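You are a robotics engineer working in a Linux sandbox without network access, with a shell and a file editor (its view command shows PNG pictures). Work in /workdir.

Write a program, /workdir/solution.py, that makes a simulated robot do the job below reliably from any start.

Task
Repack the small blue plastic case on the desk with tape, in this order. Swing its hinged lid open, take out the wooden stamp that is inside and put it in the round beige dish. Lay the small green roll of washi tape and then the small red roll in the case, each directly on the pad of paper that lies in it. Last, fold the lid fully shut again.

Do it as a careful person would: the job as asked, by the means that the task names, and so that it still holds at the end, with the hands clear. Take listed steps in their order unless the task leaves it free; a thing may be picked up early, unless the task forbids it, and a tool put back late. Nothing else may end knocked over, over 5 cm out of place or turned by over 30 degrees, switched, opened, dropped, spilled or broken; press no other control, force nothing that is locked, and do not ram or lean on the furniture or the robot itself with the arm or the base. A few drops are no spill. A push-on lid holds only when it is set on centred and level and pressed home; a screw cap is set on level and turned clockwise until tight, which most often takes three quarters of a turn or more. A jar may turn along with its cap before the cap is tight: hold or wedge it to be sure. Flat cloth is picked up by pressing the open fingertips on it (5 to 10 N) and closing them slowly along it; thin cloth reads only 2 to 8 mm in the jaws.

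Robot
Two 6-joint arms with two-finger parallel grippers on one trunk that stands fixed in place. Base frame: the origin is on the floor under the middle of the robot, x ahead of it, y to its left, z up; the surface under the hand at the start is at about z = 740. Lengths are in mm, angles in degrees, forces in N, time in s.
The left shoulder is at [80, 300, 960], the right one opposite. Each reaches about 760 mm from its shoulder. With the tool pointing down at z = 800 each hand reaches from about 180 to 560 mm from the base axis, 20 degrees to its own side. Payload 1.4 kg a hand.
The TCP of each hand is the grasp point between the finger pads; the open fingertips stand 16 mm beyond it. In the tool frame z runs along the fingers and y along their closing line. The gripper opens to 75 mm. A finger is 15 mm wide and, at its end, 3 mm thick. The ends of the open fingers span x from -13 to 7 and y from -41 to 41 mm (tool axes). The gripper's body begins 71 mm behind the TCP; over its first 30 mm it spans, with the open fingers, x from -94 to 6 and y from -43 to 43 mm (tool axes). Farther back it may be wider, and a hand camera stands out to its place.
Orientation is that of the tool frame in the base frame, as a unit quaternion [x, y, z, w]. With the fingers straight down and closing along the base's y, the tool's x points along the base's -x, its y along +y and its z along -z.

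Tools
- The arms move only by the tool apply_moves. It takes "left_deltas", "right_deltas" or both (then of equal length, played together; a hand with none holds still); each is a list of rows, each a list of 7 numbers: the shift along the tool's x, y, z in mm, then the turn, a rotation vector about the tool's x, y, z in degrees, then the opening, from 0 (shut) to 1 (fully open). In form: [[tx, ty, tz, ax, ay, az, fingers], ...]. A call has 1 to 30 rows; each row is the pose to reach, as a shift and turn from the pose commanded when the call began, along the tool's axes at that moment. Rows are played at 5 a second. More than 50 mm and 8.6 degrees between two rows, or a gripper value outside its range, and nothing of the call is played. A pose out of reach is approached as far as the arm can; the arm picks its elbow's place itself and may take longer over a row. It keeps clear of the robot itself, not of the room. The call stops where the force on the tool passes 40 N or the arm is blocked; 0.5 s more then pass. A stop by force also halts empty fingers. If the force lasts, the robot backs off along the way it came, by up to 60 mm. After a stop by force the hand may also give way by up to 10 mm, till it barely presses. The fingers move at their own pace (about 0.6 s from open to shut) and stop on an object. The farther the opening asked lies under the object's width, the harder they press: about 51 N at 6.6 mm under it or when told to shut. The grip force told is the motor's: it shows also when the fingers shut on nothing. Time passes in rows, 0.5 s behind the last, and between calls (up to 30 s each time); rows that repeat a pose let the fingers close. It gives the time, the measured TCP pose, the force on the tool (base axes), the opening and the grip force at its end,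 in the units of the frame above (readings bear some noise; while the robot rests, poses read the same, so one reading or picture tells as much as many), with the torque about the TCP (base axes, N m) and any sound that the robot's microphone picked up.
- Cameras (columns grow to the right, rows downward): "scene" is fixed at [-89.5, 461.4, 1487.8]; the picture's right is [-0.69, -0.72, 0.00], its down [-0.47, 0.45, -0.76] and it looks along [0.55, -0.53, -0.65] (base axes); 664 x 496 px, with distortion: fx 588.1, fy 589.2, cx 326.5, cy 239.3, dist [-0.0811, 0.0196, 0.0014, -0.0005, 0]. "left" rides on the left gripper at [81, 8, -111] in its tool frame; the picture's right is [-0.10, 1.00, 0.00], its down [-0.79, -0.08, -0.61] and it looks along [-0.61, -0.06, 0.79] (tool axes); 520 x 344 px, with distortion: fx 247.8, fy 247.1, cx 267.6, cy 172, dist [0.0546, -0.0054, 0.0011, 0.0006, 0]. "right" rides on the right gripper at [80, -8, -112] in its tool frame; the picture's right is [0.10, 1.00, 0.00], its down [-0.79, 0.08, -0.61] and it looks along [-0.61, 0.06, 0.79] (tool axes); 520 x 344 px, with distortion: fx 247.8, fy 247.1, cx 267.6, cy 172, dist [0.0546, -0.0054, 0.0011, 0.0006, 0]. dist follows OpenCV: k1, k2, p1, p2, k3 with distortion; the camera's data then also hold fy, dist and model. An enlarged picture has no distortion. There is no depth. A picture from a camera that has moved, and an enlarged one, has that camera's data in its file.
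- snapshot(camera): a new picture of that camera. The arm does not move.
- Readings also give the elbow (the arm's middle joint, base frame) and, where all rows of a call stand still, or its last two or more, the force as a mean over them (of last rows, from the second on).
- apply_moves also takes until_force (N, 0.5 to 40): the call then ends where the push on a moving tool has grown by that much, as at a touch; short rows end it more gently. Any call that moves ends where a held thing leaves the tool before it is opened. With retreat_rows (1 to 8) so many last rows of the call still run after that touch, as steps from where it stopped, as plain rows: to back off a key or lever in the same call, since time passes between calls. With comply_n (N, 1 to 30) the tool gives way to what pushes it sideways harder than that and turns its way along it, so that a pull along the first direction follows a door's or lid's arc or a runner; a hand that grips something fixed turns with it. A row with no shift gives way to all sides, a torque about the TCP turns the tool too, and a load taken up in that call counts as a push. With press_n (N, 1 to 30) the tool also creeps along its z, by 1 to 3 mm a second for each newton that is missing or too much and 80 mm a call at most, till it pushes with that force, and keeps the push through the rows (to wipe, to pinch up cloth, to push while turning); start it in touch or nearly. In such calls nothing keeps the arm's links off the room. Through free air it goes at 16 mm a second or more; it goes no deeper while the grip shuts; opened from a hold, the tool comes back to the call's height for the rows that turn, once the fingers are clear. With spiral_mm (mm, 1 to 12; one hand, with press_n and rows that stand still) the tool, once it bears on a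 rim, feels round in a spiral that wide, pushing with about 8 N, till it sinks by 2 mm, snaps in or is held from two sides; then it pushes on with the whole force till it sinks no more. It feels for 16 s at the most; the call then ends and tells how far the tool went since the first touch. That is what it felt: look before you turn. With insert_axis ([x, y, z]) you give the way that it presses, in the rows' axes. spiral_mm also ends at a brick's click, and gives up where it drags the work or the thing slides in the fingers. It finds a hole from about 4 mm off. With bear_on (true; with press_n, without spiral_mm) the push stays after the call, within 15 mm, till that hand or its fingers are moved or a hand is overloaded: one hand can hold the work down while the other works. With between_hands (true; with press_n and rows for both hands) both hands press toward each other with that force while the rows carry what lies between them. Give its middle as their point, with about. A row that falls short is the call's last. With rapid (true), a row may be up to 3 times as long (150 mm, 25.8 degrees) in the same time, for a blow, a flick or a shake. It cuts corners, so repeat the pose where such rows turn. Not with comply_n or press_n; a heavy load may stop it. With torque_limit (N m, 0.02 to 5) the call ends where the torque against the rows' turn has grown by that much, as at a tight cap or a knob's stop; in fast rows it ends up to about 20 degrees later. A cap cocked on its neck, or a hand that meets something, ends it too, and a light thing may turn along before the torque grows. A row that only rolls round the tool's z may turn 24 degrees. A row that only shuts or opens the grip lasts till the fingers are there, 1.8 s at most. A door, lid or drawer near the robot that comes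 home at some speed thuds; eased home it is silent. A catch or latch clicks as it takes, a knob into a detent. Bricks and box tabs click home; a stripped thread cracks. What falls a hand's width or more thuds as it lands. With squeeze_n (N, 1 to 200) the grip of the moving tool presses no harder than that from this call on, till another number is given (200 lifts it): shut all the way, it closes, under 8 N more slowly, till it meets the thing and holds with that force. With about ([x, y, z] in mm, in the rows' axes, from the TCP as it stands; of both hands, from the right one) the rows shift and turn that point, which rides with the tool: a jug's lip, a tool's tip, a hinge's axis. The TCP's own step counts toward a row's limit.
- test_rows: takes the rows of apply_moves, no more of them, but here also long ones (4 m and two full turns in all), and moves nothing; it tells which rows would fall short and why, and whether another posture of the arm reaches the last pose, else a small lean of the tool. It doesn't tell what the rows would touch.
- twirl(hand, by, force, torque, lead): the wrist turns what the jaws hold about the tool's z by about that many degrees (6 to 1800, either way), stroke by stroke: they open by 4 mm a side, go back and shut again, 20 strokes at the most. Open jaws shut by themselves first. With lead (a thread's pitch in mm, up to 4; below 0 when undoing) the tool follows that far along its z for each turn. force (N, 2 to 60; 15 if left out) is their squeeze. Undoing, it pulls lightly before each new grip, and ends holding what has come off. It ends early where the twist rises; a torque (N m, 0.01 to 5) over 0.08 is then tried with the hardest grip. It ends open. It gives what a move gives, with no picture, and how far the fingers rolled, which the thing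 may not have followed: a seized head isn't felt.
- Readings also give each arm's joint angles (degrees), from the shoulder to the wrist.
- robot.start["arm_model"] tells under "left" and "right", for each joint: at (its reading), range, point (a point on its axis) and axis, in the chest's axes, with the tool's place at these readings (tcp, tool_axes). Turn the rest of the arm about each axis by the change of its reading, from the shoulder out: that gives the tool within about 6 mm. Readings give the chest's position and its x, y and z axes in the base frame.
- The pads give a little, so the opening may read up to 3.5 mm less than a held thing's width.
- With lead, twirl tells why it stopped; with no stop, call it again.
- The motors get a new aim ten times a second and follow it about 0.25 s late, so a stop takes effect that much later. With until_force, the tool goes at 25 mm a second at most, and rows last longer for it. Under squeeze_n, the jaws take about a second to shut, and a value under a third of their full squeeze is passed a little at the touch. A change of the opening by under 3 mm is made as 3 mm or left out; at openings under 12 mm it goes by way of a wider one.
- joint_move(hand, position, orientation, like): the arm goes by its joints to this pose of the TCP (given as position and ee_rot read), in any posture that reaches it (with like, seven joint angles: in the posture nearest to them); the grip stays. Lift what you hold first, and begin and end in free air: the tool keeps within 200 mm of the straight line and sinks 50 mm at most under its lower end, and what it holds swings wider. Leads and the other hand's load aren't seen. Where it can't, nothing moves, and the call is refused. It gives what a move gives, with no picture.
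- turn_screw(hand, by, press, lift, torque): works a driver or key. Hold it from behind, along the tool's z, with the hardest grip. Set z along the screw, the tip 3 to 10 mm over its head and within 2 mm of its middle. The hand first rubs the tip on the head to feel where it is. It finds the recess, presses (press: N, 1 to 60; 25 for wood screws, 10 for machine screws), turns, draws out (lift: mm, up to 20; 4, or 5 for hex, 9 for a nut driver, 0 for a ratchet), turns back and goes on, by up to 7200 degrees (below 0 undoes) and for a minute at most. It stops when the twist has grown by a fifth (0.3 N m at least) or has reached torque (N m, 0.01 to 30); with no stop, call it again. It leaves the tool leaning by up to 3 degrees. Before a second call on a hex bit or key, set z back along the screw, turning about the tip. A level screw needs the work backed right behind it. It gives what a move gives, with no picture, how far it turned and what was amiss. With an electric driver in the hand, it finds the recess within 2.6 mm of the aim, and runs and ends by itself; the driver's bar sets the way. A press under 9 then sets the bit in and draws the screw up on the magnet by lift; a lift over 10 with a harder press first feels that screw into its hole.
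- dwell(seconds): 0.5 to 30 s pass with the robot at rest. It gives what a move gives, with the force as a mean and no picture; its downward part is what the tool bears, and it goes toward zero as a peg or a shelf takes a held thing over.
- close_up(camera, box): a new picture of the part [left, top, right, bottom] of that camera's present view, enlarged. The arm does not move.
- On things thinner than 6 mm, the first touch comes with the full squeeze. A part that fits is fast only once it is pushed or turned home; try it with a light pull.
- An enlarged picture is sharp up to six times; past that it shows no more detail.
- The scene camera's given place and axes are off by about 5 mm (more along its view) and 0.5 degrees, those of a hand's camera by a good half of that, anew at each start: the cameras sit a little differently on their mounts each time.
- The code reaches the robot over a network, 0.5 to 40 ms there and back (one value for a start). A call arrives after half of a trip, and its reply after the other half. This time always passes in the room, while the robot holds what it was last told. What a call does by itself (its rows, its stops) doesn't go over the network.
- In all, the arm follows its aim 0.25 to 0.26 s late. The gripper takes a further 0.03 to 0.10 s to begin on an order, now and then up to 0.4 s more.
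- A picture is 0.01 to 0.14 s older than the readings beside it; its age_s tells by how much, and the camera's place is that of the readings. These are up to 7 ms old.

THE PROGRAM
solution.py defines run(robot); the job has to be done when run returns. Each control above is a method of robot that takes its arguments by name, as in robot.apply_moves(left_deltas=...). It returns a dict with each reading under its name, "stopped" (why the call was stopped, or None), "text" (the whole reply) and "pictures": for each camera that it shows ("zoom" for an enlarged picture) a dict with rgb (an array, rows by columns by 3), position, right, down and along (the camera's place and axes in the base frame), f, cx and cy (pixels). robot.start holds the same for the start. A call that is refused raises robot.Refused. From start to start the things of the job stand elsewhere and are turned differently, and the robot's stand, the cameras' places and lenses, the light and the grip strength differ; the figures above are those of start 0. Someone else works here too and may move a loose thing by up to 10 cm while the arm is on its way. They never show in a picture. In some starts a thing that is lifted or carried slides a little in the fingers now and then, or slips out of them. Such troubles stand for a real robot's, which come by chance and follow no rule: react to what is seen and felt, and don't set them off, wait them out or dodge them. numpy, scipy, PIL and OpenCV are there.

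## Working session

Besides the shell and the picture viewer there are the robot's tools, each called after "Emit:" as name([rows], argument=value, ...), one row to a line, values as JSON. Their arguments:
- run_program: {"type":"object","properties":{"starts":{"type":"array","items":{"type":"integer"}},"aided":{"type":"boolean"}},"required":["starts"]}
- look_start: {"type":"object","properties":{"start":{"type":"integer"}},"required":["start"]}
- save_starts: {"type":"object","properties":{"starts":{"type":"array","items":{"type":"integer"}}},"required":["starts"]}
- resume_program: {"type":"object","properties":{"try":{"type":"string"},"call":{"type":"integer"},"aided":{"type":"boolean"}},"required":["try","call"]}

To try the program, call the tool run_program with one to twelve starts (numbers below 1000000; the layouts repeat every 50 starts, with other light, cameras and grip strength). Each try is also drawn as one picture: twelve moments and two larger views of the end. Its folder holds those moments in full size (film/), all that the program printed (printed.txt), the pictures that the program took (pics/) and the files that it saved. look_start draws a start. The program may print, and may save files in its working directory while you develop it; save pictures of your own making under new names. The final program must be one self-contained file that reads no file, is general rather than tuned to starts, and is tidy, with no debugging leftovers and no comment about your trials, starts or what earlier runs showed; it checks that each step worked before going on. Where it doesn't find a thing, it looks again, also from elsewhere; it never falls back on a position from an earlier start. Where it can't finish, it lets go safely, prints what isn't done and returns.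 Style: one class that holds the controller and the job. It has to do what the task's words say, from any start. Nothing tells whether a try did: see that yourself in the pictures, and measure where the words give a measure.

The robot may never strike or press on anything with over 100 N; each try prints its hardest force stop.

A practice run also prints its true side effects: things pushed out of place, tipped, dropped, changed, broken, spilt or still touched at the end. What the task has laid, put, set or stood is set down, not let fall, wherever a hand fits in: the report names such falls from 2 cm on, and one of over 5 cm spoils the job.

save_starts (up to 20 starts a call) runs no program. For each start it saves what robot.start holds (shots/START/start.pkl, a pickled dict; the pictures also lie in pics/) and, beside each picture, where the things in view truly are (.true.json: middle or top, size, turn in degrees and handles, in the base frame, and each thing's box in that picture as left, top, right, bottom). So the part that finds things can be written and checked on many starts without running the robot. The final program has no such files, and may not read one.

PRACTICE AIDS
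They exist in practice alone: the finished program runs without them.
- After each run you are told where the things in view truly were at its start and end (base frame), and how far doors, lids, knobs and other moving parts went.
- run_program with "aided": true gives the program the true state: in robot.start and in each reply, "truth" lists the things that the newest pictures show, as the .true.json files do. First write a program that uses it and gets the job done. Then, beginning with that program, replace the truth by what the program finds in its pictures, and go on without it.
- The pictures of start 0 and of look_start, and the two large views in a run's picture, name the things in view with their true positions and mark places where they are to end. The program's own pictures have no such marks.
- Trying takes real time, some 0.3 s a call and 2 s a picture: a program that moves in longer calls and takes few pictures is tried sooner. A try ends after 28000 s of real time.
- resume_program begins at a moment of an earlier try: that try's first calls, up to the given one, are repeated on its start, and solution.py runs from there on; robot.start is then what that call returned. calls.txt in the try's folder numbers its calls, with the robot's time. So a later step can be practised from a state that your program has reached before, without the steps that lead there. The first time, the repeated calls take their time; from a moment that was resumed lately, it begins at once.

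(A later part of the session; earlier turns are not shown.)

```bash
cd /workdir && cat src/core.py
```

```text
"""Repack the blue case: open its lid, put the stamp in the dish, lay in the green and the red roll, shut the lid.

The lid's catch holds more than the case weighs, and the lid covers all of the case's top. So both hands stand the case
on its back, where one finger holds it down while the other pushes the lid's tab off the catch, and lay it down again.

The joints are soft and their readings are off. One estimate holds the poses of the things along with the errors of
the arms and cameras, and each outline that is fitted to a picture improves all of them. Forces are exerted by
commanding the joints beyond a contact.

Lengths are in mm, angles in degrees and forces in N. The case's frame has its origin under the middle of its floor,
x toward the hinge and z up. Its pose is x, y, z, yaw, tilt onto its back and lid angle; a thing's is x, y, z, yaw,
and the stamp's ends with the number of the way it lies.
"""
from collections import namedtuple
from contextlib import suppress
from itertools import product

import cv2
import numpy as np
from scipy.ndimage import binary_fill_holes, gaussian_filter, map_coordinates
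from scipy.optimize import least_squares
from scipy.spatial.transform import Rotation


def turn(x=0.0, y=0.0, z=0.0):
    """Rotation matrix of a rotation vector."""
    return cv2.Rodrigues(np.radians([x, y, z], dtype=float))[0]


def turn_between(start, end):
    """Rotation vector that takes one set of axes to another."""
    return Rotation.from_matrix(end @ start.T).as_rotvec(degrees=True)


def facing(yaw, pitch):
    """Tool axes with the fingers down, swung by pitch toward the heading yaw."""
    return turn(z=yaw) @ turn(y=-pitch) @ np.diag([-1.0, 1.0, -1.0])


def apart(one, other):
    """Distance of two places, seen from above."""
    return np.linalg.norm(np.subtract(one[:2], other[:2]))


def block(xs, ys, zs):
    """All points with these coordinates."""
    return np.array(list(product(xs, ys, zs)), float)


def prism(a, b, radius, zs, steps=5):
    """Corners of an upright prism over a rounded rectangle of half sides a and b."""
    ring = [(sx * (a - radius + radius * np.cos(t)), sy * (b - radius + radius * np.sin(t)))
            for sx in (1, -1) for sy in (1, -1) for t in np.linspace(0, np.pi / 2, steps)]
    return np.array([[x, y, z] for x, y in ring for z in zs])


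# The robot.
HANDS = ("left", "right")
CAMERAS = ("scene", *HANDS)
SIDE = {"left": 1, "right": -1}
JOINTS = [0, 1, 3, 4, 5, 6]                                 # the readings that belong to joints which move
STIFFNESS = np.array([80.0, 80.0, 80.0, 10.0, 10.0, 10.0])  # N m per radian
DEAD_BAND = np.array([0.2, 0.7, 0.48, 0.33, 0.35, 0.3])     # by which friction keeps a joint behind its command
LINK_FLEX = 0.12                                            # unread bend of a link, as a share of its joint's
TCP, TIP = np.zeros(3), np.array([0.0, 0.0, 16.0])
OPEN = 75
STAND, NEAR, FAR = 175.0, 360.0, 480.0                      # x of the robot's front and of the ends of easy reach

# The desk: its height, the hands' height when they travel, and boxes round the case's place that hold other things.
DESK = 740.0
CLEAR = DESK + 100
CLUTTER = {"shelf": ((152, -999, 95), (999, 999, 999)), "shelf's leg": ((155, -394, -99), (180, -370, 999)),
           "pen cups": ((150, -5, -99), (999, 999, 999)), "basket": ((-12, 303, -99), (999, 999, 155)),
           "grey box": ((-42, -999, -99), (999, -524, 999)), "side table": ((-999, -999, -99), (999, -620, 999))}
# Places to search from, ahead of the case's place and to a hand's side of it, with the fingers' pitch.
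VANTAGES = ((-10, 250, 20), (-55, 250, -6), (40, 170, 20), (30, 400, 20), (-55, 400, -6), (-55, 130, 0))

# The case, in its own frame.
BODY = prism(69.8, 79.7, 11.5, (0, 56))
FACES = [sign * (BODY - BODY.mean(0))[:, axis] > np.ptp(BODY[:, axis]) / 2 - 12
         for axis in range(3) for sign in (1, -1)]
LID = block((-69.5, 69.5), (-79.5, 79.5), (56, 59))
TAB = block((-78, -69.5), (-20, 20), (56, 59.5))
LABEL = block((-70.1,), (-45.8, 45.8), (15.4, 36.5))
MOUTH = block((-68, 68), (-78, 78), (56,))
HEEL, HINGE = np.array([70.0, 0.0, 0.0]), np.array([72.0, 0.0, 57.0])
PAD = 16.0
BERTHS = {"green": (-14, 25, PAD), "red": (25, -20, PAD)}
AJAR, UPRIGHT, WIDE = 2.6, 90.0, 106.0                      # the lid: resting on its catch, left standing, swung to

# The other things: their outlines, and their colours as hue, its tolerance, and least and most saturation.
ROLLS = ("green", "red")
NAMES = {"stamp": "stamp", "dish": "dish", "green": "green roll", "red": "red roll"}
ROLL, CORE = prism(24, 24, 24, (0, 15), 9), prism(17, 17, 17, (15,), 9)
WOOD = np.vstack([block((-22.5, 22.5), (-15.5, 15.5), (7.5, 27.5)) + sign * chamfer
                  for chamfer in 2.5 * np.eye(3) for sign in (1, -1)])
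SOLE = block((-22.5, 22.5), (-15.5, 15.5), (0, 5))
# The stamp on its sole, on an end, on a side and on its back; on an end or a side, its sole faces along its yaw.
LIES = (np.eye(3), turn(y=-90), turn(y=-90) @ turn(z=90), turn(y=180) @ turn(z=90))
SHAPES = {"green": ROLL, "red": ROLL, "stamp": WOOD,
          "dish": np.vstack([prism(38, 38, 38, (0,), 9), prism(48, 48, 48, (36,), 9)])}
HUES = {"case": (208, 22, 0.28, 1.0), "green": (122, 35, 0.22, 1.0), "red": (358, 14, 0.45, 1.0),
        "dish": (26, 13, 0.16, 0.65), "stamp": (35, 13, 0.2, 0.8), "sole": (8, 13, 0.35, 0.85)}
BURNT = 250                                                 # from this value on, a colour channel may be cut off
REACHES = (26, 14, 10, 6, 4, 3, 2)                          # pixels within which an outline seeks edges, step by step

# The handling.
SQUEEZE, GRIP = 8.0, 18.0                                   # on the case between both hands, on a thing in the jaws
PRESS, PRESS_REACH = 30.0, 92.0                             # on the standing case, and how far beyond it to command
PRIES = ((29, 2), (22, 4), (22, 5.5), (26, 5), (20, 6))     # where the pressing finger stands, and its forward push
PITCHES = (42, 46, 50)                                      # of the fingers on a thing: as a rule, and if cramped
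OVER = (-15, -10, -5, 0, 5, 10)                             # and to turn a thing over, as far as the arm reaches
BRUSH = -11                                                 # the least room in which a hand still slips past a thing
TRIES = 8

# The parts of the estimate, and how uncertain each is at first: joint and camera errors, then the things' poses.
ARM_ERRORS = [2.0] * 6 + [0.5] * 3 + [0.4] * 3
SPREADS = {"left": ARM_ERRORS, "right": ARM_ERRORS, "scene": [5] * 3 + [0.5] * 3,
           "case": [0] * 6, "dish": [0] * 4, "green": [0] * 4, "red": [0] * 4, "stamp": [0] * 5}

# A pose for a point of the tool, with the jaws' opening (None keeps it) and the force to exert there.
Aim = namedtuple("Aim", "at axes width point force", defaults=(None, TIP, np.zeros(3)))
# A thing in the jaws: their opening on it, its foot and corners in the tool frame, the aim and pitch at which it was
# taken, and by how much it may touch down too high.
Held = namedtuple("Held", "hand girth foot corners source pitch slack")


class Repacker:
    """Drives the arms, keeps track of the things and does the job. A setback is raised as a RuntimeError."""

    def __init__(self, robot):
        self.robot = robot
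        start = robot.start
        self.chest = np.array(start["chest position"], float), np.array(start["chest axes"], float).T

        # For each arm: joints as read, commanded and aimed at, the way they last turned, their trim, and the load.
        self.joints, self.sent, self.goal, self.way, self.trim, self.load = {}, {}, {}, {}, {}, {}
        self.width = {hand: min(OPEN, start[hand + "_width"]) for hand in HANDS}
        self.adrift = set()
        self.now = None
        self.take_reading(start)

        # The estimate with its covariance, and what the cameras need.
        spreads = np.concatenate(list(SPREADS.values()))
        ends = np.cumsum([len(spread) for spread in SPREADS.values()])
        self.slots = dict(zip(SPREADS, np.split(np.arange(len(spreads)), ends[:-1])))
        self.state, self.cover = np.zeros(len(spreads)), np.diag(np.square(spreads) + 1e-4)
        self.known = set()
        self.mount, self.told_mount, self.seen_at = {}, {}, {}
        self.cast = {name: self.find_cast(start["pictures"][name]) for name in CAMERAS}
        self.picture = None

        # The job: where the case was found and where it is to end, how it may lie, and what has been handled.
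        self.anchor = self.home = self.held = None
        self.tilts = (0,)
        self.pries = list(PRIES * 2)
        self.handled = set()

        for hand in HANDS:
            self.resync(hand)
            self.find_mount(hand)

    # --------------------------------------------------------------------------------------------------------- the arms

    def chain(self, hand, angles):
        """TCP position, axes and Jacobian (m and rad) at these joint angles."""
        model = self.robot.start["arm_model"][hand]
        shift, spin = self.chest
        points, axes = [], []
        for joint, angle in zip(JOINTS, angles):
            axis, point = np.array(model["axis"][joint]), np.array(model["point"][joint])
            axis = axis / np.linalg.norm(axis)
            points.append(spin @ point + shift)
            axes.append(spin @ axis)
            step = turn(*axis * (angle - model["at"][joint]))
            shift, spin = spin @ (point - step @ point) + shift, spin @ step
        tcp, axes = spin @ np.array(model["tcp"]) + shift, np.array(axes)
        u, _, v = np.linalg.svd(np.array(model["tool_axes"]).T)
        return tcp, spin @ u @ v, np.vstack([np.cross(axes, tcp - np.array(points)).T / 1000, axes.T])

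    def solve(self, hand, tcp, axes, angles):
        """Joint angles for a pose, starting from nearby ones."""
        for _ in range(25):
            at, spin, jacobian = self.chain(hand, angles)
            miss = np.r_[(tcp - at) / 1000, np.radians(turn_between(spin, axes))]
            if np.abs(miss).max() < 2e-5:
                break
            step = np.degrees(np.linalg.solve(jacobian.T @ jacobian + 1e-5 * np.eye(6), jacobian.T @ miss))
            angles = angles + step / max(1.0, np.abs(step).max() / 20)
        return angles

    def ranges(self, hand):
        """The least and the greatest angles that the joints are told to take."""
        return np.array(self.robot.start["arm_model"][hand]["range"])[JOINTS].T + [[1.5], [-1.5]]

    def limits(self, hand):
        """The same as true angles, with the elbow kept bent."""
        return self.ranges(hand) + self.state[self.slots[hand][:6]] + np.outer([1, 0], [0, 0, 20, 0, 0, 0])

    def reach(self, hand, tcp, axes, angles):
        """Joint angles within the limits for a pose. Rather than miss the place, the tool leans."""
        def miss(trial):
            at, spin, _ = self.chain(hand, trial)
            return np.r_[tcp - at, 0.5 * turn_between(spin, axes)]

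        limits, found = self.limits(hand), self.solve(hand, tcp, axes, angles)
        if (found == found.clip(*limits)).all():
            return found
        return least_squares(miss, angles.clip(*limits), bounds=limits, max_nfev=25).x

    def posture(self, hand, aim):
        """Joint angles at an aim, and by how much they keep within their limits: below zero if it is out of reach."""
        model, tcp = self.robot.start["arm_model"][hand], aim.at - aim.axes @ aim.point
        angles = self.solve(hand, tcp, aim.axes, np.array(model["at"])[JOINTS])
        at, axes, _ = self.chain(hand, angles)
        if np.linalg.norm(at - tcp) + np.linalg.norm(turn_between(axes, aim.axes)) > 1:
            return angles, -99.0
        low, high = self.limits(hand)
        return angles, min((angles - low).min(), (high - angles).min())

    def take_reading(self, reply):
        self.now = reply
        for hand in HANDS:
            axes = Rotation.from_quat(reply[hand + "_ee_rot"]).as_matrix()
            rough = np.array(reply[hand + "_joint angles"])[JOINTS]
            self.joints[hand] = self.solve(hand, np.array(reply[hand + "_position"]), axes, rough)

    def resync(self, hand):
        """After a stop the robot aims at where the arm stands."""
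        self.sent[hand], self.goal[hand] = self.joints[hand].copy(), None
        self.way[hand], self.trim[hand], self.load[hand] = np.zeros((3, 6))

    def catch_up(self, *hands):
        """A stop in touch leaves the robot aiming beyond the hand; back in free air, the readings tell by how much."""
        for hand in hands:
            if hand in self.adrift and not self.load[hand].any():
                self.adrift.remove(hand)
                self.sent[hand] = self.joints[hand] + DEAD_BAND * self.way[hand]

    def true_joints(self, hand, state):
        return self.joints[hand] + state[self.slots[hand][:6]] - LINK_FLEX * (self.sent[hand] - self.joints[hand])

    def where(self, hand, point=TIP):
        """Where a point of the tool truly is, and the tool's axes."""
        tcp, axes, _ = self.chain(hand, self.true_joints(hand, self.state))
        return tcp + axes @ point, axes

    def command(self, hand, angles):
        """Joint command that holds the arm at these true angles under its load (N and N m at the TCP)."""
        bend = np.degrees(self.chain(hand, angles)[2].T @ self.load[hand] / STIFFNESS)
        lead = self.trim[hand] + DEAD_BAND * self.way[hand]
        return np.clip(angles - self.state[self.slots[hand][:6]] + (1 + LINK_FLEX) * bend + lead, *self.ranges(hand))

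    def play(self, rows, **options):
        """Send rows of joint commands and openings, split so that they keep the robot's limits. False on a stop."""
        hands = list(rows[0])
        poses, before = [], {hand: self.sent[hand] for hand in hands}
        for row in rows:
            count = 1
            for hand in hands:
                a, b = self.chain(hand, before[hand]), self.chain(hand, row[hand][0])
                count = max(count, int(np.ceil(np.linalg.norm(b[0] - a[0]) / 45)),
                            int(np.ceil(np.linalg.norm(turn_between(a[1], b[1])) / 7.5)))
            for part in np.arange(1, count + 1) / count:
                poses.append({hand: (before[hand] + (angles - before[hand]) * part, width)
                              for hand, (angles, width) in row.items()})
            before = {hand: row[hand][0] for hand in hands}
        for first in range(0, len(poses), 30):
            batch = poses[first:first + 30]
            deltas = {hand + "_deltas": [self.delta(hand, *pose[hand]) for pose in batch] for hand in hands}
            try:
                self.take_reading(self.robot.apply_moves(**deltas, **options))
            except self.robot.Refused as refusal:
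                self.goal.update(dict.fromkeys(hands))
                raise RuntimeError(refusal) from refusal
            self.sent.update({hand: batch[-1][hand][0] for hand in hands})
            if self.now["stopped"] or "out of reach" in self.now["text"]:
< truncated lines 278-605 >
...max(map(cv2.contourArea, hulls if name == "case" else [cv2.convexHull(corners)])) + 1
        band = int(2 + 0.12 * np.sqrt(area))
        low = np.maximum(corners.min(0) - band, 0).astype(int)
        high = np.minimum(corners.max(0) + band + 1, masks[name].shape[::-1]).astype(int)
        if (high <= low).any():
            return 0.0

        zones, window = np.zeros((high - low)[::-1], np.uint8), np.s_[low[1]:high[1], low[0]:high[0]]
        hulls = [np.round((hull - low) * 8).astype(np.int32) for hull in hulls]
        cv2.polylines(zones, hulls, True, rim, 2 * band, shift=3)
        for hull in hulls:
            cv2.fillConvexPoly(zones, hull, solid, shift=3)
        patches = [(CORE + pose[:3], hollow)] if name in ROLLS else []
        if name == "stamp":
            wood, sole = (part.mean(0) for part in parts)
            patches = [(parts[0], solid), (parts[1], rubber)][::1 if (sole - wood) @ (camera[1] - sole) > 0 else -1]
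        elif name == "case":
            patches = [(parts[1][face], glossy) for face in self.glare(camera, parts[1])]
            patches += [(self.on_case(MOUTH, pose), hollow)] if pose[5] > 45 else []
        for patch, zone in patches:
            patch = np.round((self.project(camera, patch).clip(-2000, 2000) - low) * 8).astype(np.int32)
            cv2.fillConvexPoly(zones, cv2.convexHull(patch), zone, shift=3)

        own, bare, blue, red = (np.bincount(zones[masks[key][window]], minlength=6)
                                for key in (name, "bare", "case", "sole"))
        every = np.bincount(zones.ravel(), minlength=6)
        right, wrong = own[solid] + own[glossy] + red[rubber], bare[solid] + own[rubber]
        hidden = max(area - right - wrong - every[hollow], 0)
        cover = (right - own[rim] - 0.5 * wrong) / (right + wrong + 0.5 * hidden + 1)
        return cover * min(1.0, 2.5 * (bare[rim] + blue[rim]) / (every[rim] + 1)) if cover > 0 else cover

    def spots(self, name, view, level):
        """Where the larger patches of a thing's colour lie on the open desk, were they at this height."""
        (lens, origin, axes), masks = view
        joined = cv2.morphologyEx(masks[name].astype(np.uint8), cv2.MORPH_CLOSE, np.ones((5, 5), np.uint8))
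        _, _, stats, middles = cv2.connectedComponentsWithStats(joined)
        size, found = np.ptp(BODY if name == "case" else SHAPES[name], axis=0).prod() ** (2 / 3), []
        near, far = (240, 700) if self.anchor is None else self.anchor[0] + [-150, 180]
        for area, (u, v) in zip(stats[1:, cv2.CC_STAT_AREA], middles[1:]):
            ray = axes @ [(u - lens["cx"]) / lens["f"], (v - lens["cy"]) / lens["f"], 1]
            depth = (level - origin[2]) / min(ray[2], -1e-3)
            spot = origin + ray * depth
            if near < spot[0] < far and abs(spot[1]) < 560 and 0.1 < area * (depth / lens["f"]) ** 2 / size < 6:
                found.append((area, spot))
        return [spot for _, spot in sorted(found, key=lambda pair: -pair[0])[:4]]

    def polish(self, name, views, pose):
        """Shift and turn a pose by ever smaller steps till it agrees best with the views."""
        steps = np.diag({"case": [24, 24, 0, 12, 0, 0], "stamp": [10, 10, 0, 24, 0]}.get(name, [12, 12, 0, 0]))
        state = self.state.copy()

        def worth(trial):
            state[self.slots[name]] = trial
            each = [self.agreement(name, view, state) for view in views]
            return sum(max(part, 0.2 * part) for part in each), max(each)

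        best = worth(pose)
        for scale in (1, 0.5, 0.25, 0.12):
            shifts = [sign * scale * step for step in steps if step.any() for sign in (1, -1)]
            for _ in range(6):
                gain, shift = max(((worth(pose + shift), shift) for shift in shifts), key=lambda pair: pair[0])
                if gain <= best:
                    break
                best, pose = gain, pose + shift
        return *best, pose

    def search(self, name, views):
        """The pose in which a thing agrees best with the views, and its agreement with the best of them."""
        guesses = [self.belief(name)] if name in self.known else []
        for rest in self.rests(name):
            state = self.state.copy()
            state[self.slots[name]] = rest
            middle = np.vstack(self.solids(name, state)[:2]).mean(0)
            guesses += [rest + np.pad((spot - middle)[:2], (0, len(rest) - 2))
                        for view in views for spot in self.spots(name, view, middle[2])]
        found, most = (None, 0.0), -np.inf
        for index, guess in enumerate(guesses):
            total, best, pose = self.polish(name, views, guess)
            total -= 0.05 * (index > 0)
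            if total > most and (name == "case" or abs(self.ground(name, pose) - pose[2]) < 8):
                found, most = (pose, best), total
        return found

    def spy(self, name):
        """Find a thing roughly with all the cameras as they stand."""
        pose, score = self.search(name, [self.view(camera, self.snap(camera)) for camera in CAMERAS])
        if score > 0.35:
            self.adopt(name, pose)
        return score > 0.35

    # ----------------------------------------------------------------------------------------- measuring by the outline

    @staticmethod
    def find_edges(image, pixels, normals, reach, contrast):
        """Along each normal, the place where the image falls most steeply, and whether it falls enough."""
        steps = np.arange(-reach - 2, reach + 2.1, 0.5)
        line = pixels[:, None] + normals[:, None] * steps[None, :, None]
        values = map_coordinates(image, [line[..., 1], line[..., 0]], order=1, mode="nearest")
        fall, steps = values[:, :-4] - values[:, 4:], steps[2:-2]
        best = np.argmax(fall * np.exp(-0.5 * (steps / reach) ** 2), 1).clip(1, len(steps) - 2)
        a, b, c = (fall[np.arange(len(best)), best + i] for i in (-1, 0, 1))
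        found = pixels + normals * (steps[best] + 0.25 * np.clip((a - c) / (a - 2 * b + c - 1e-9), -2, 2))[:, None]
        inside = (found > 3).all(1) & (found < np.array(image.shape[::-1]) - 4).all(1)
        return found, (b > contrast) & inside

    def silhouette(self, camera, solid, covers):
        """Points on the outline of a convex solid, as mixes of its corners, with their pixels and normals.

        Left out are those that lie deeper than its margin within one of the covering solids.
        """
        lens, origin, axes = camera

        def flat(points):
            local = (points - origin) @ axes
            return (lens["f"] * local[:, :2] / np.maximum(local[:, 2:], 5)).astype(np.float32)

        if ((solid - origin) @ axes[:, 2]).min() < 10:
            return np.zeros((0, len(solid))), np.zeros((0, 2)), np.zeros((0, 2))
        corners, unit = flat(solid), np.eye(len(solid))
        ring = cv2.convexHull(corners, returnPoints=False).ravel()
        mix, along, owed = [], [], 0.0
        for i, j in zip(ring, np.roll(ring, -1)):
            length = min(600.0, np.linalg.norm(corners[i] - corners[j]))
            count, owed = divmod(owed + length / 4, 1)
            for part in (np.arange(count) + 0.5) / max(count, 1):
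                if length < 20 or min(part, 1 - part) * length > 3:
                    mix.append(unit[i] * (1 - part) + unit[j] * part)
                    along.append(solid[j] - solid[i])
        mix, along = np.reshape(mix, (-1, len(solid))), np.reshape(along, (-1, 3))
        pixels, spots = self.project(camera, mix @ solid), flat(mix @ solid)
        tangent = self.project(camera, mix @ solid + 0.01 * along) - pixels
        normals = tangent[:, ::-1] * [1, -1] / (np.linalg.norm(tangent, axis=1)[:, None] + 1e-12)
        free = (pixels > 0).all(1) & (pixels < lens["rgb"].shape[1::-1]).all(1)
        for cover, margin in covers:
            hull = cv2.convexHull(flat(cover))
            for i in np.flatnonzero(free):
                free[i] = cv2.pointPolygonTest(hull, spots[i].tolist(), True) < margin
        return mix[free], pixels[free], normals[free]

    def match(self, name, picture, maps, thing, state, reach):
        """Pair outline points of a thing with edges within reach in the picture."""
        camera, solids = self.camera(name, picture, state), self.solids(thing, state)
        image, whole = maps["bulk" if thing == "case" and reach > 10 else thing], slice(None)
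        outlines = [(0, whole, [], 1)]
        if thing == "case":
            lid, body, tab, label = solids
            outlines = [(0, whole, [(body, 1), (tab, -1)], 1), (1, whole, [(lid, -1.5), (tab, -1)], 1)]
            outlines += [(1, face, [], -1) for face in self.glare(camera, body)]
            front = np.cross(label[1] - label[0], label[2] - label[0])
            if reach <= 6 and front @ (camera[1] - label[0]) > 30 * np.linalg.norm(front):
                outlines.append((3, whole, [], -1))
        own, case = (np.linalg.norm(state[self.slots[key]][:3] - camera[1]) for key in (thing, "case"))
        pairs = []
        for part, corners, covers, sign in outlines:
            mix, pixels, normals = self.silhouette(camera, solids[part][corners], covers)
            if len(mix):
                found, good = self.find_edges(sign * image, pixels, normals, reach, 0.06)
                hand, light, blue = (map_coordinates(maps[key], (found + 3 * normals).T[::-1], order=1, mode="nearest")
                                     for key in ("hand", "light", "case"))
                good &= hand < 0.3 if thing == "stamp" else light > (0.3 if thing in ROLLS else 0.45)
                if thing not in ("case", "stamp") and case < own + 50:
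                    good &= blue < 0.15
                pairs.append((part, mix[good] @ np.eye(len(solids[part]))[corners], found[good], normals[good]))
        return pairs

    def track(self, name, picture, maps, thing, guess, widest):
        """Fit a thing's outline to a picture's edges, at first to those this wide off, and with it the arm's errors.

        Gives the fit's merit, the number of outline points that lie on an edge, the new state and its covariance.
        """
        state = self.state.copy()
        state[self.slots[thing]] = guess
        used = np.r_[self.slots[name], self.slots[thing]]
        prior = self.cover[np.ix_(used, used)]
        information = np.linalg.inv(prior)

        def residual(values):
            trial = state.copy()
            trial[used] = values
            camera, solids = self.camera(name, picture, trial), self.solids(thing, trial)
            return np.concatenate([((self.project(camera, mix @ solids[part]) - found) * normals).sum(1)
                                   for part, mix, found, normals in pairs])

        for reach in REACHES[REACHES.index(widest):]:
            pairs = self.match(name, picture, maps, thing, state, reach)
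            if sum(len(pair[1]) for pair in pairs) < 8:
                return -np.inf, 0, self.state, self.cover
            state[used], gained = self.regress(residual, state[used], self.state[used], information,
                                               reach / 4, 1.5 + reach / 4, 5)
        hits, change = np.exp(-0.5 * residual(state[used]) ** 2).sum(), state[used] - self.state[used]
        gain = self.cover[:, used] @ information
        cover = self.cover - gain @ (prior - np.linalg.inv(information + gained)) @ gain.T
        return hits - 0.5 * change @ information @ change, hits, self.state + gain @ change, (cover + cover.T) / 2

    def fits(self, camera, name, pose):
        """Fits of a thing to the last picture: from where it is believed to be, and afresh from about this pose."""
        maps, before = self.colours(self.picture)[0], (self.state.copy(), self.cover.copy(), set(self.known))
        widths, fits = (26, 14, 6) if name == "case" else (14, 6), []
        if name in self.known:
            self.doubt(name, [1.0, 1.0, 0, 0.5])
            fits += [self.track(camera, self.picture, maps, name, *start)
                     for start in product((self.belief(name), pose), widths)]
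        self.adopt(name, pose)
        starts = [(pose, widest) for widest in widths]
        if name == "case":
            starts += [(pose + sign * 12 * unit, 26) for unit in np.eye(6)[:2] for sign in (1, -1)]
        for start in starts:
            merit, *rest = self.track(camera, self.picture, maps, name, *start)
            fits.append((merit - 6 - 0.05 * abs(merit), *rest))
        self.state, self.cover, self.known = before
        return fits

    def see(self, camera, name):
        """Measure a thing in a new picture, wherever it shows in it. False if it doesn't show well."""
        def agreement():
            return self.agreement(name, self.view(camera, self.picture), self.state)

        self.picture = self.snap(camera)
        pose, score = self.search(name, [self.view(camera, self.picture)])
        if pose is None or score < 0.3 and name != "case":
            return False
        if name == "stamp" and (np.abs(pose - self.belief(name))[3:] > [45, 0.5]).any():
            self.known.discard(name)
        before, fits = (self.state.copy(), self.cover.copy()), self.fits(camera, name, pose)
        if name == "case" and not self.lid_is_up():
            # A lid that is down is either caught or ajar: fit the other of the two as well.
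            pose[5] = self.state[self.slots[name][5]] = AJAR if pose[5] < AJAR / 2 else 0
            fits += [(merit - 3, *rest) for merit, *rest in self.fits(camera, name, pose)]
        _, hits, self.state, self.cover = max(fits, key=lambda fit: fit[0])
        if hits >= (60 if name == "case" else 12) * (1 if agreement() > 0.4 else 2):
            self.known.add(name)
            return True
        self.state, self.cover = before
        return name != "case" and name in self.known and agreement() > 0.6

    def see_in_case(self, camera, name):
        """Find a roll on the pad in the last picture, by its coloured top round a pale core."""
        camera, colour = self.camera(camera, self.picture, self.state), self.colours(self.picture)[0][name]
        spots = self.on_case(block(np.arange(-46, 47, 2), np.arange(-56, 57, 2), (PAD,)))
        ring = np.array([turn(z=angle)[:, 0] for angle in range(0, 360, 15)])
        far = ring[ring @ (spots.mean(0) - camera[1]) > 0]

        def sample(points):
            pixels = self.project(camera, (spots[:, None] + points).reshape(-1, 3))
            return map_coordinates(colour, pixels.T[::-1], order=1).reshape(len(spots), -1)

        top = sample(20.5 * ring + [0, 0, 15])
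        core = sample(np.vstack([15.7 * ring + [0, 0, 15], 15 * far + [0, 0, 12]]))
        contrast = np.percentile(top, 20, axis=1) - np.percentile(np.abs(core), 80, axis=1)
        self.known.discard(name)
        if contrast.max() > 0.05:
            self.assume(name, [*spots[np.argmax(contrast)], 0], [2, 2, 0, 0])
        return name in self.known
```

```bash
cd /workdir && sed -n 276,606p src/core.py
```

```text
            self.sent.update({hand: batch[-1][hand][0] for hand in hands})
            if self.now["stopped"] or "out of reach" in self.now["text"]:
                for hand in HANDS if self.now["stopped"] else hands:
                    self.resync(hand)
                self.adrift.update(hands)
                return False
        return True

    def delta(self, hand, angles, width):
        """The robot's row for a joint command and an opening."""
        (origin, axes, _), (tcp, spin, _) = self.chain(hand, self.sent[hand]), self.chain(hand, angles)
        return np.r_[axes.T @ (tcp - origin), axes.T @ turn_between(axes, spin), width / OPEN].tolist()

    def move(self, step=35.0, rest=1, **paths):
        """Lead the named hands together through their aims, then rest for some rows. False if it was cut short."""
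        paths = {hand: path if isinstance(path, list) else [path] for hand, path in paths.items()}
        angles = {hand: self.true_joints(hand, self.state) if self.goal[hand] is None else self.goal[hand]
                  for hand in paths}
        rows = []
        for aims in zip(*paths.values()):
            legs, count = {}, 1
            for hand, aim in zip(paths, aims):
                tcp, axes, _ = self.chain(hand, angles[hand])
                begin, twist = tcp + axes @ aim.point, turn_between(axes, aim.axes)
                load = np.r_[aim.force, np.cross(aim.axes @ aim.point / 1000, aim.force)]
                legs[hand] = aim, begin, axes, twist, self.load[hand], load
                effort = 6 * np.linalg.norm(load[:3] - self.load[hand][:3])
                count = max(count, int(np.ceil((np.linalg.norm(aim.at - begin) + effort) / step)),
                            int(np.ceil(np.linalg.norm(twist) / 6)))
            for part in np.arange(1, count + 1) / count:
                row = {}
                for hand, (aim, begin, axes, twist, old, new) in legs.items():
                    spin = turn(*twist * part) @ axes
                    reached = self.reach(hand, begin + (aim.at - begin) * part - spin @ aim.point, spin, angles[hand])
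                    self.way[hand] = np.clip(self.way[hand] + (reached - angles[hand]) / 0.3, -1, 1)
                    self.trim[hand] *= np.exp(-np.abs(reached - angles[hand]) / 3)
                    angles[hand], self.load[hand] = reached, old + (new - old) * part
                    if aim.width is not None:
                        self.width[hand] = aim.width
                    row[hand] = self.command(hand, reached), self.width[hand]
                rows.append(row)
        self.goal.update(angles)
        arrived = self.play(rows + rows[-1:] * rest)
        if arrived and rest > 1:
            self.catch_up(*paths)
        return arrived

    def go(self, **how):
        """A move that has to arrive."""
        if not self.move(**how):
            raise RuntimeError(self.now["stopped"] or "a pose was out of reach")

    def settle(self, *hands, within=2.5, tries=3):
        """In free air, work off what joint friction and sag leave of the way to the last aim."""
        for _ in range(tries):
            row = {}
            for hand in hands:
                if self.goal[hand] is None:
                    continue
                tcp, axes, _ = self.chain(hand, self.goal[hand])
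                short = np.linalg.norm(tcp + axes @ TIP - self.where(hand)[0])
                if short > 14:
                    raise RuntimeError("something holds the arm back")
                if short < within:
                    continue
                miss = self.goal[hand] - self.true_joints(hand, self.state)
                way = np.where(np.abs(miss) > 0.08, np.sign(miss), self.way[hand])
                self.trim[hand] += np.where(way * self.way[hand] > 0.5, 0.7, 0.1) * miss
                self.way[hand] = way
                row[hand] = self.command(hand, self.goal[hand]), self.width[hand]
            if not row:
                break
            self.play([row, row])

    def grip(self, hand, width, **options):
        """Open or shut the jaws where they stand."""
        self.width[hand] = width
        self.play([{hand: (self.sent[hand], width)}] * 3, **options)

    # ----------------------------------------------------------------------------------------------------- the estimate

    def belief(self, name):
        return self.state[self.slots[name]].copy()

    def assume(self, name, pose, spread):
        """Set what is believed of a thing, unrelated to all that was seen before."""
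        slot = self.slots[name]
        self.state[slot] = pose
        self.cover[slot, :] = self.cover[:, slot] = 0
        self.cover[slot, slot] = np.square(spread) + 1e-4
        self.known.add(name)

    def adopt(self, name, pose):
        """Believe a thing to be at about this pose."""
        if name == "case":
            self.assume(name, pose, [25, 25, 0.3, 10, 1.5 if pose[4] > 45 else 0, 4 if pose[5] > 45 else 0])
        else:
            self.assume(name, pose, [25, 25, 1, 20, 0] if name == "stamp" else [25, 25, 0.3, 0])

    def adopt_lid(self, angle):
        self.adopt("case", [*self.belief("case")[:5], angle])

    def doubt(self, name, spread):
        """Make the first values of a part of the estimate less certain."""
        slot = self.slots[name][:len(spread)]
        self.cover[slot, slot] += np.square(spread)

    def case_stands(self):
        return self.belief("case")[4] > 45

    def lid_is_up(self):
        return self.belief("case")[5] > 45

    def lid_is_caught(self):
        return self.belief("case")[5] < AJAR / 2

    def is_tipped(self, name):
        return name == "stamp" and self.belief(name)[4] > 0.5

    def on_case(self, points, pose=None, lid=False):
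        """Base coordinates of points of the case's body or lid."""
        pose = self.belief("case") if pose is None else pose
        points = np.array(points, float)
        if lid:
            points = (points - HINGE) @ turn(y=pose[5]).T + HINGE
        return ((points - HEEL) @ turn(y=pose[4]).T + HEEL) @ turn(z=pose[3]).T + pose[:3]

    def solids(self, name, state):
        """The convex parts of a thing, in base coordinates."""
        pose = state[self.slots[name]]
        if name == "case":
            return [self.on_case(LID, pose, True), self.on_case(BODY, pose), self.on_case(TAB, pose, True),
                    self.on_case(LABEL, pose)]
        if name == "stamp":
            corners = np.vstack([WOOD, SOLE]) @ (turn(z=pose[3]) @ LIES[round(pose[4])]).T
            return np.split(corners + pose[:3] - [*corners.mean(0)[:2], corners[:, 2].min()], [len(WOOD)])
        return [SHAPES[name] + pose[:3]]

    def ground(self, name, spot):
        """Height of what a thing rests on at this place."""
        if "case" in self.known and name != "dish":
            case = self.belief("case")
            if (np.abs((spot[:2] - case[:2]) @ turn(z=case[3])[:2, :2]) < [70, 80]).all():
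                return DESK + PAD
        return DESK

    def in_case(self, name):
        return name in self.known and self.ground(name, self.belief(name)) > DESK

    def rests(self, name):
        """The ways in which a thing may rest, as poses at the base's origin."""
        if name == "stamp":
            ways = [(0, 0)]
            if name in self.handled:
                ways = [*product((0, 90), (0, 3)), *product((0, 90, 180, -90), (1, 2))]
            return [np.array([0, 0, level, *way]) for level in (DESK, DESK + PAD) for way in ways]
        if name != "case":
            return [np.array([0, 0, DESK, 0])]
        yaw, _, lid = self.belief("case")[3:]
        return [np.array([0, 0, DESK, yaw, tilt, lid]) for tilt in self.tilts]

    @staticmethod
    def regress(residual, value, prior, information, scale, sigma, rounds):
        """Robust Gauss-Newton fit against a Gaussian prior; also gives the information gained."""
        miss = residual(value)
        slopes = np.array([(residual(value + 0.01 * unit) - miss) / 0.01 for unit in np.eye(len(value))]).T
        begin = value
        for _ in range(rounds):
            weights = 1 / (1 + ((miss + slopes @ (value - begin)) / scale) ** 2) / sigma ** 2
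            gained = slopes.T @ (slopes * weights[:, None])
            pull = information @ (prior - begin) - slopes.T @ (weights * miss)
            value = begin + np.linalg.solve(information + gained, pull)
        return value, gained

    # ------------------------------------------------------------------------------------------------------ the cameras

    @staticmethod
    def told_place(picture):
        """A camera's position and axes as the robot tells them."""
        axes = Rotation.from_matrix(np.array([picture["right"], picture["down"], picture["along"]]).T).as_matrix()
        return np.array(picture["position"], float), axes

    def camera(self, name, picture, state):
        """Lens, position and axes of a camera, with the errors that the state holds."""
        errors = state[self.slots[name]]
        if name == "scene":
            origin, axes = self.told_place(picture)
            return picture, origin + errors[:3], turn(*errors[3:]) @ axes
        tcp, spin, _ = self.chain(name, self.true_joints(name, state))
        origin, axes = self.mount[name]
        return picture, tcp + spin @ (origin + errors[6:9]), spin @ turn(*errors[9:]) @ axes

    @staticmethod
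    def project(camera, points):
        lens, origin, axes = camera
        local = (points - origin) @ axes
        x, y = local[:, :2].T / np.maximum(local[:, 2], 5)
        k1, k2, p1, p2 = lens.get("dist", np.zeros(5))[:4]
        r = np.minimum(x * x + y * y, 3)
        gain = 1 + k1 * r + k2 * r * r
        return np.c_[lens["f"] * (x * gain + 2 * p1 * x * y + p2 * (r + 2 * x * x)) + lens["cx"],
                     lens.get("fy", lens["f"]) * (y * gain + p1 * (r + 2 * y * y) + 2 * p2 * x * y) + lens["cy"]]

    def region(self, camera, corners):
        """The pixels that a convex solid covers."""
        inside = np.zeros(camera[0]["rgb"].shape[:2], np.uint8)
        if (corners.mean(0) - camera[1]) @ camera[2][:, 2] > 10:
            outline = self.project(camera, corners).clip(-2000, 2000).astype(np.int32)
            cv2.fillConvexPoly(inside, cv2.convexHull(outline), 1)
        return inside > 0

    def find_mount(self, hand):
        """Place the hand's camera in the tool frame by the outline of the open fingertips."""
        picture = self.robot.start["pictures"][hand]
        tcp, spin, _ = self.chain(hand, self.joints[hand])
        origin, axes = self.told_place(picture)
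        origin, axes = spin.T @ (origin - tcp), spin.T @ axes
        dark = -gaussian_filter(picture["rgb"].max(2) / 255, 0.7)
        points, along, sense = [], [], []
        for side in (1, -1):
            rim = np.array([[6.3, 5.2, 0], [5.9, 2.7, 16], [5.9, 0, 16], [-5.3, 0, 16], [-22.3, 0, -4]])
            rim[:, 1] = side * (rim[:, 1] + self.now[hand + "_width"] / 2)
            for i, count in enumerate((8, 2, 5, 10)):
                for part in np.linspace(0.15, 0.85, count) if count > 2 else (0.35, 0.65):
                    points.append(rim[i] + (rim[i + 1] - rim[i]) * part)
                    along.append(rim[i + 1] - rim[i])
                    sense.append(-side)
        points, along, shift = np.array(points), np.array(along), np.zeros(3)

        def shown(offset, spots=points):
            return self.project((picture, origin + offset, axes), spots)

        def residual(offset):
            return ((shown(offset) - found) * normals).sum(1)[good]

        for reach in (16, 12, 8, 4, 2):
            tangent = shown(shift, points + 0.01 * along) - shown(shift)
            normals = tangent[:, ::-1] * [1, -1] * (np.array(sense) / np.linalg.norm(tangent, axis=1))[:, None]
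            found, good = self.find_edges(dark, shown(shift), normals, reach, 0.08)
            shift, _ = self.regress(residual, shift, np.zeros(3), np.eye(3) * (reach / 16) ** 2, reach / 4, 1.0, 6)
        self.mount[hand], self.told_mount[hand] = (origin + shift, axes), origin

    @staticmethod
    def find_cast(picture):
        """A camera's colour cast: the commonest tint in a wide view, where most things are white or grey."""
        pixels = picture["rgb"].reshape(-1, 3)
        pixels = pixels[(pixels.max(1) < BURNT) & (pixels.min(1) > 20)]
        tints = pixels / pixels.mean(1, keepdims=True)
        cast = np.median(tints, 0)
        for _ in range(3):
            off = np.abs(tints - cast).max(1)
            cast = np.median(tints[off <= np.median(off)], 0)
        return cast

    @staticmethod
    def develop(picture, cast):
        """A picture without its cast. Where red or blue is cut off, it follows the trend of the other two channels."""
        burnt, image = picture["rgb"] >= BURNT, (picture["rgb"] / cast).astype(np.float32)
        image = np.where(burnt, image.max(2, keepdims=True), image)
        return {**picture, "rgb": np.where(burnt, np.maximum(image, 2 * image[..., 1:2] - image[..., ::-1]), image)}

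    def snap(self, name):
        """A new picture. An arm's errors are the less certain the farther it has moved since its last one."""
        picture = self.develop(self.robot.snapshot(camera=name)["pictures"][name], self.cast[name])
        if name != "scene":
            origin, axes = self.told_place(picture)
            spin = axes @ self.mount[name][1].T
            self.joints[name] = self.solve(name, origin - spin @ self.told_mount[name], spin, self.joints[name])
            travel = np.abs(self.joints[name] - self.seen_at.get(name, self.joints[name]))
            self.doubt(name, 0.08 + 0.008 * travel + 0.002 * travel.max())
            self.seen_at[name] = self.joints[name].copy()
        return picture

    @staticmethod
    def colours(picture):
        """Maps in which each thing's edges stand out and masks of its colour, taking the desk for white."""
        image = gaussian_filter(picture["rgb"], (0.7, 0.7, 0))
        top, low = image.max(2), image.min(2)
        pale = (top > 0.7 * np.percentile(top, 90)) & (top - low < 0.25 * top)
        image /= np.median(image[pale] if pale.sum() > 200 else image.reshape(-1, 3), 0) + 1e-3
        r, g, b = np.moveaxis(image, 2, 0)
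        hue, rich, value = np.moveaxis(cv2.cvtColor(image, cv2.COLOR_RGB2HSV), 2, 0)
        masks = {name: (np.abs((hue - middle + 180) % 360 - 180) < span) & (rich > least) & (rich <= most)
                 & (value > 0.22) for name, (middle, span, least, most) in HUES.items()}
        masks["bare"] = (rich < 0.14) & (value > 0.62)
        maps = {"case": b - r, "red": r - g, "green": g - (r + b) / 2, "dish": r - b, "stamp": r - b,
                "light": (r + g + b) / 3, "hue": hue, "hand": ((rich < 0.3) & (value < 0.52)).astype(np.float32),
                "bulk": gaussian_filter(binary_fill_holes(masks["case"]).astype(np.float32), 1)}
        return maps, masks

    def view(self, name, picture):
        """A camera and the colour masks of its picture, less what only looks alike and what is in the jaws."""
        camera, masks = self.camera(name, picture, self.state), self.colours(picture)[1]
        if "case" in self.known:
            pad = masks["green"] & self.region(camera, self.on_case(BODY))
            masks["green"], masks["bare"] = masks["green"] & ~pad, masks["bare"] | pad
        if "dish" in self.known and "stamp" in self.handled:
            masks["stamp"] &= ~self.region(camera, self.belief("dish")[:3] + 1.1 * SHAPES["dish"])
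        if self.held and self.holds(self.held.hand):
            at, axes = self.where(self.held.hand, TCP)
            free = ~self.region(camera, at + 1.3 * self.held.corners @ axes.T)
            masks = {key: mask & free for key, mask in masks.items()}
        return camera, masks

    def patch(self, camera, corners):
        """The pixels of the last picture that show a convex patch and aren't hidden by the hand."""
        inside = self.region(self.camera(camera, self.picture, self.state), corners)
        return inside & (self.colours(self.picture)[0]["hand"] == 0)

    # -------------------------------------------------------------------------------------------- finding by the colour

    @staticmethod
    def glare(camera, body):
        """The faces of the case's body that are seen at so flat an angle that they may mirror the desk."""
        for face in FACES:
            normal, ray = body[face].mean(0) - body.mean(0), camera[1] - body[face].mean(0)
            if 0 < normal @ ray < 0.36 * np.linalg.norm(normal) * np.linalg.norm(ray):
                yield face

    def agreement(self, name, view, state):
        """How well a thing's outline at this state covers its colour in a view: about 1 at best."""
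        rim, solid, hollow, glossy, rubber = range(1, 6)
        camera, masks = view
        parts, pose = self.solids(name, state)[:2], state[self.slots[name]]
        if (np.vstack(parts).mean(0) - camera[1]) @ camera[2][:, 2] < 30:
            return 0.0
        hulls = [cv2.convexHull(self.project(camera, part).clip(-2000, 2000).astype(np.float32))[:, 0]
                 for part in parts]
        corners = np.vstack(hulls)
        area = max(map(cv2.contourArea, hulls if name == "case" else [cv2.convexHull(corners)])) + 1
        band = int(2 + 0.12 * np.sqrt(area))
```

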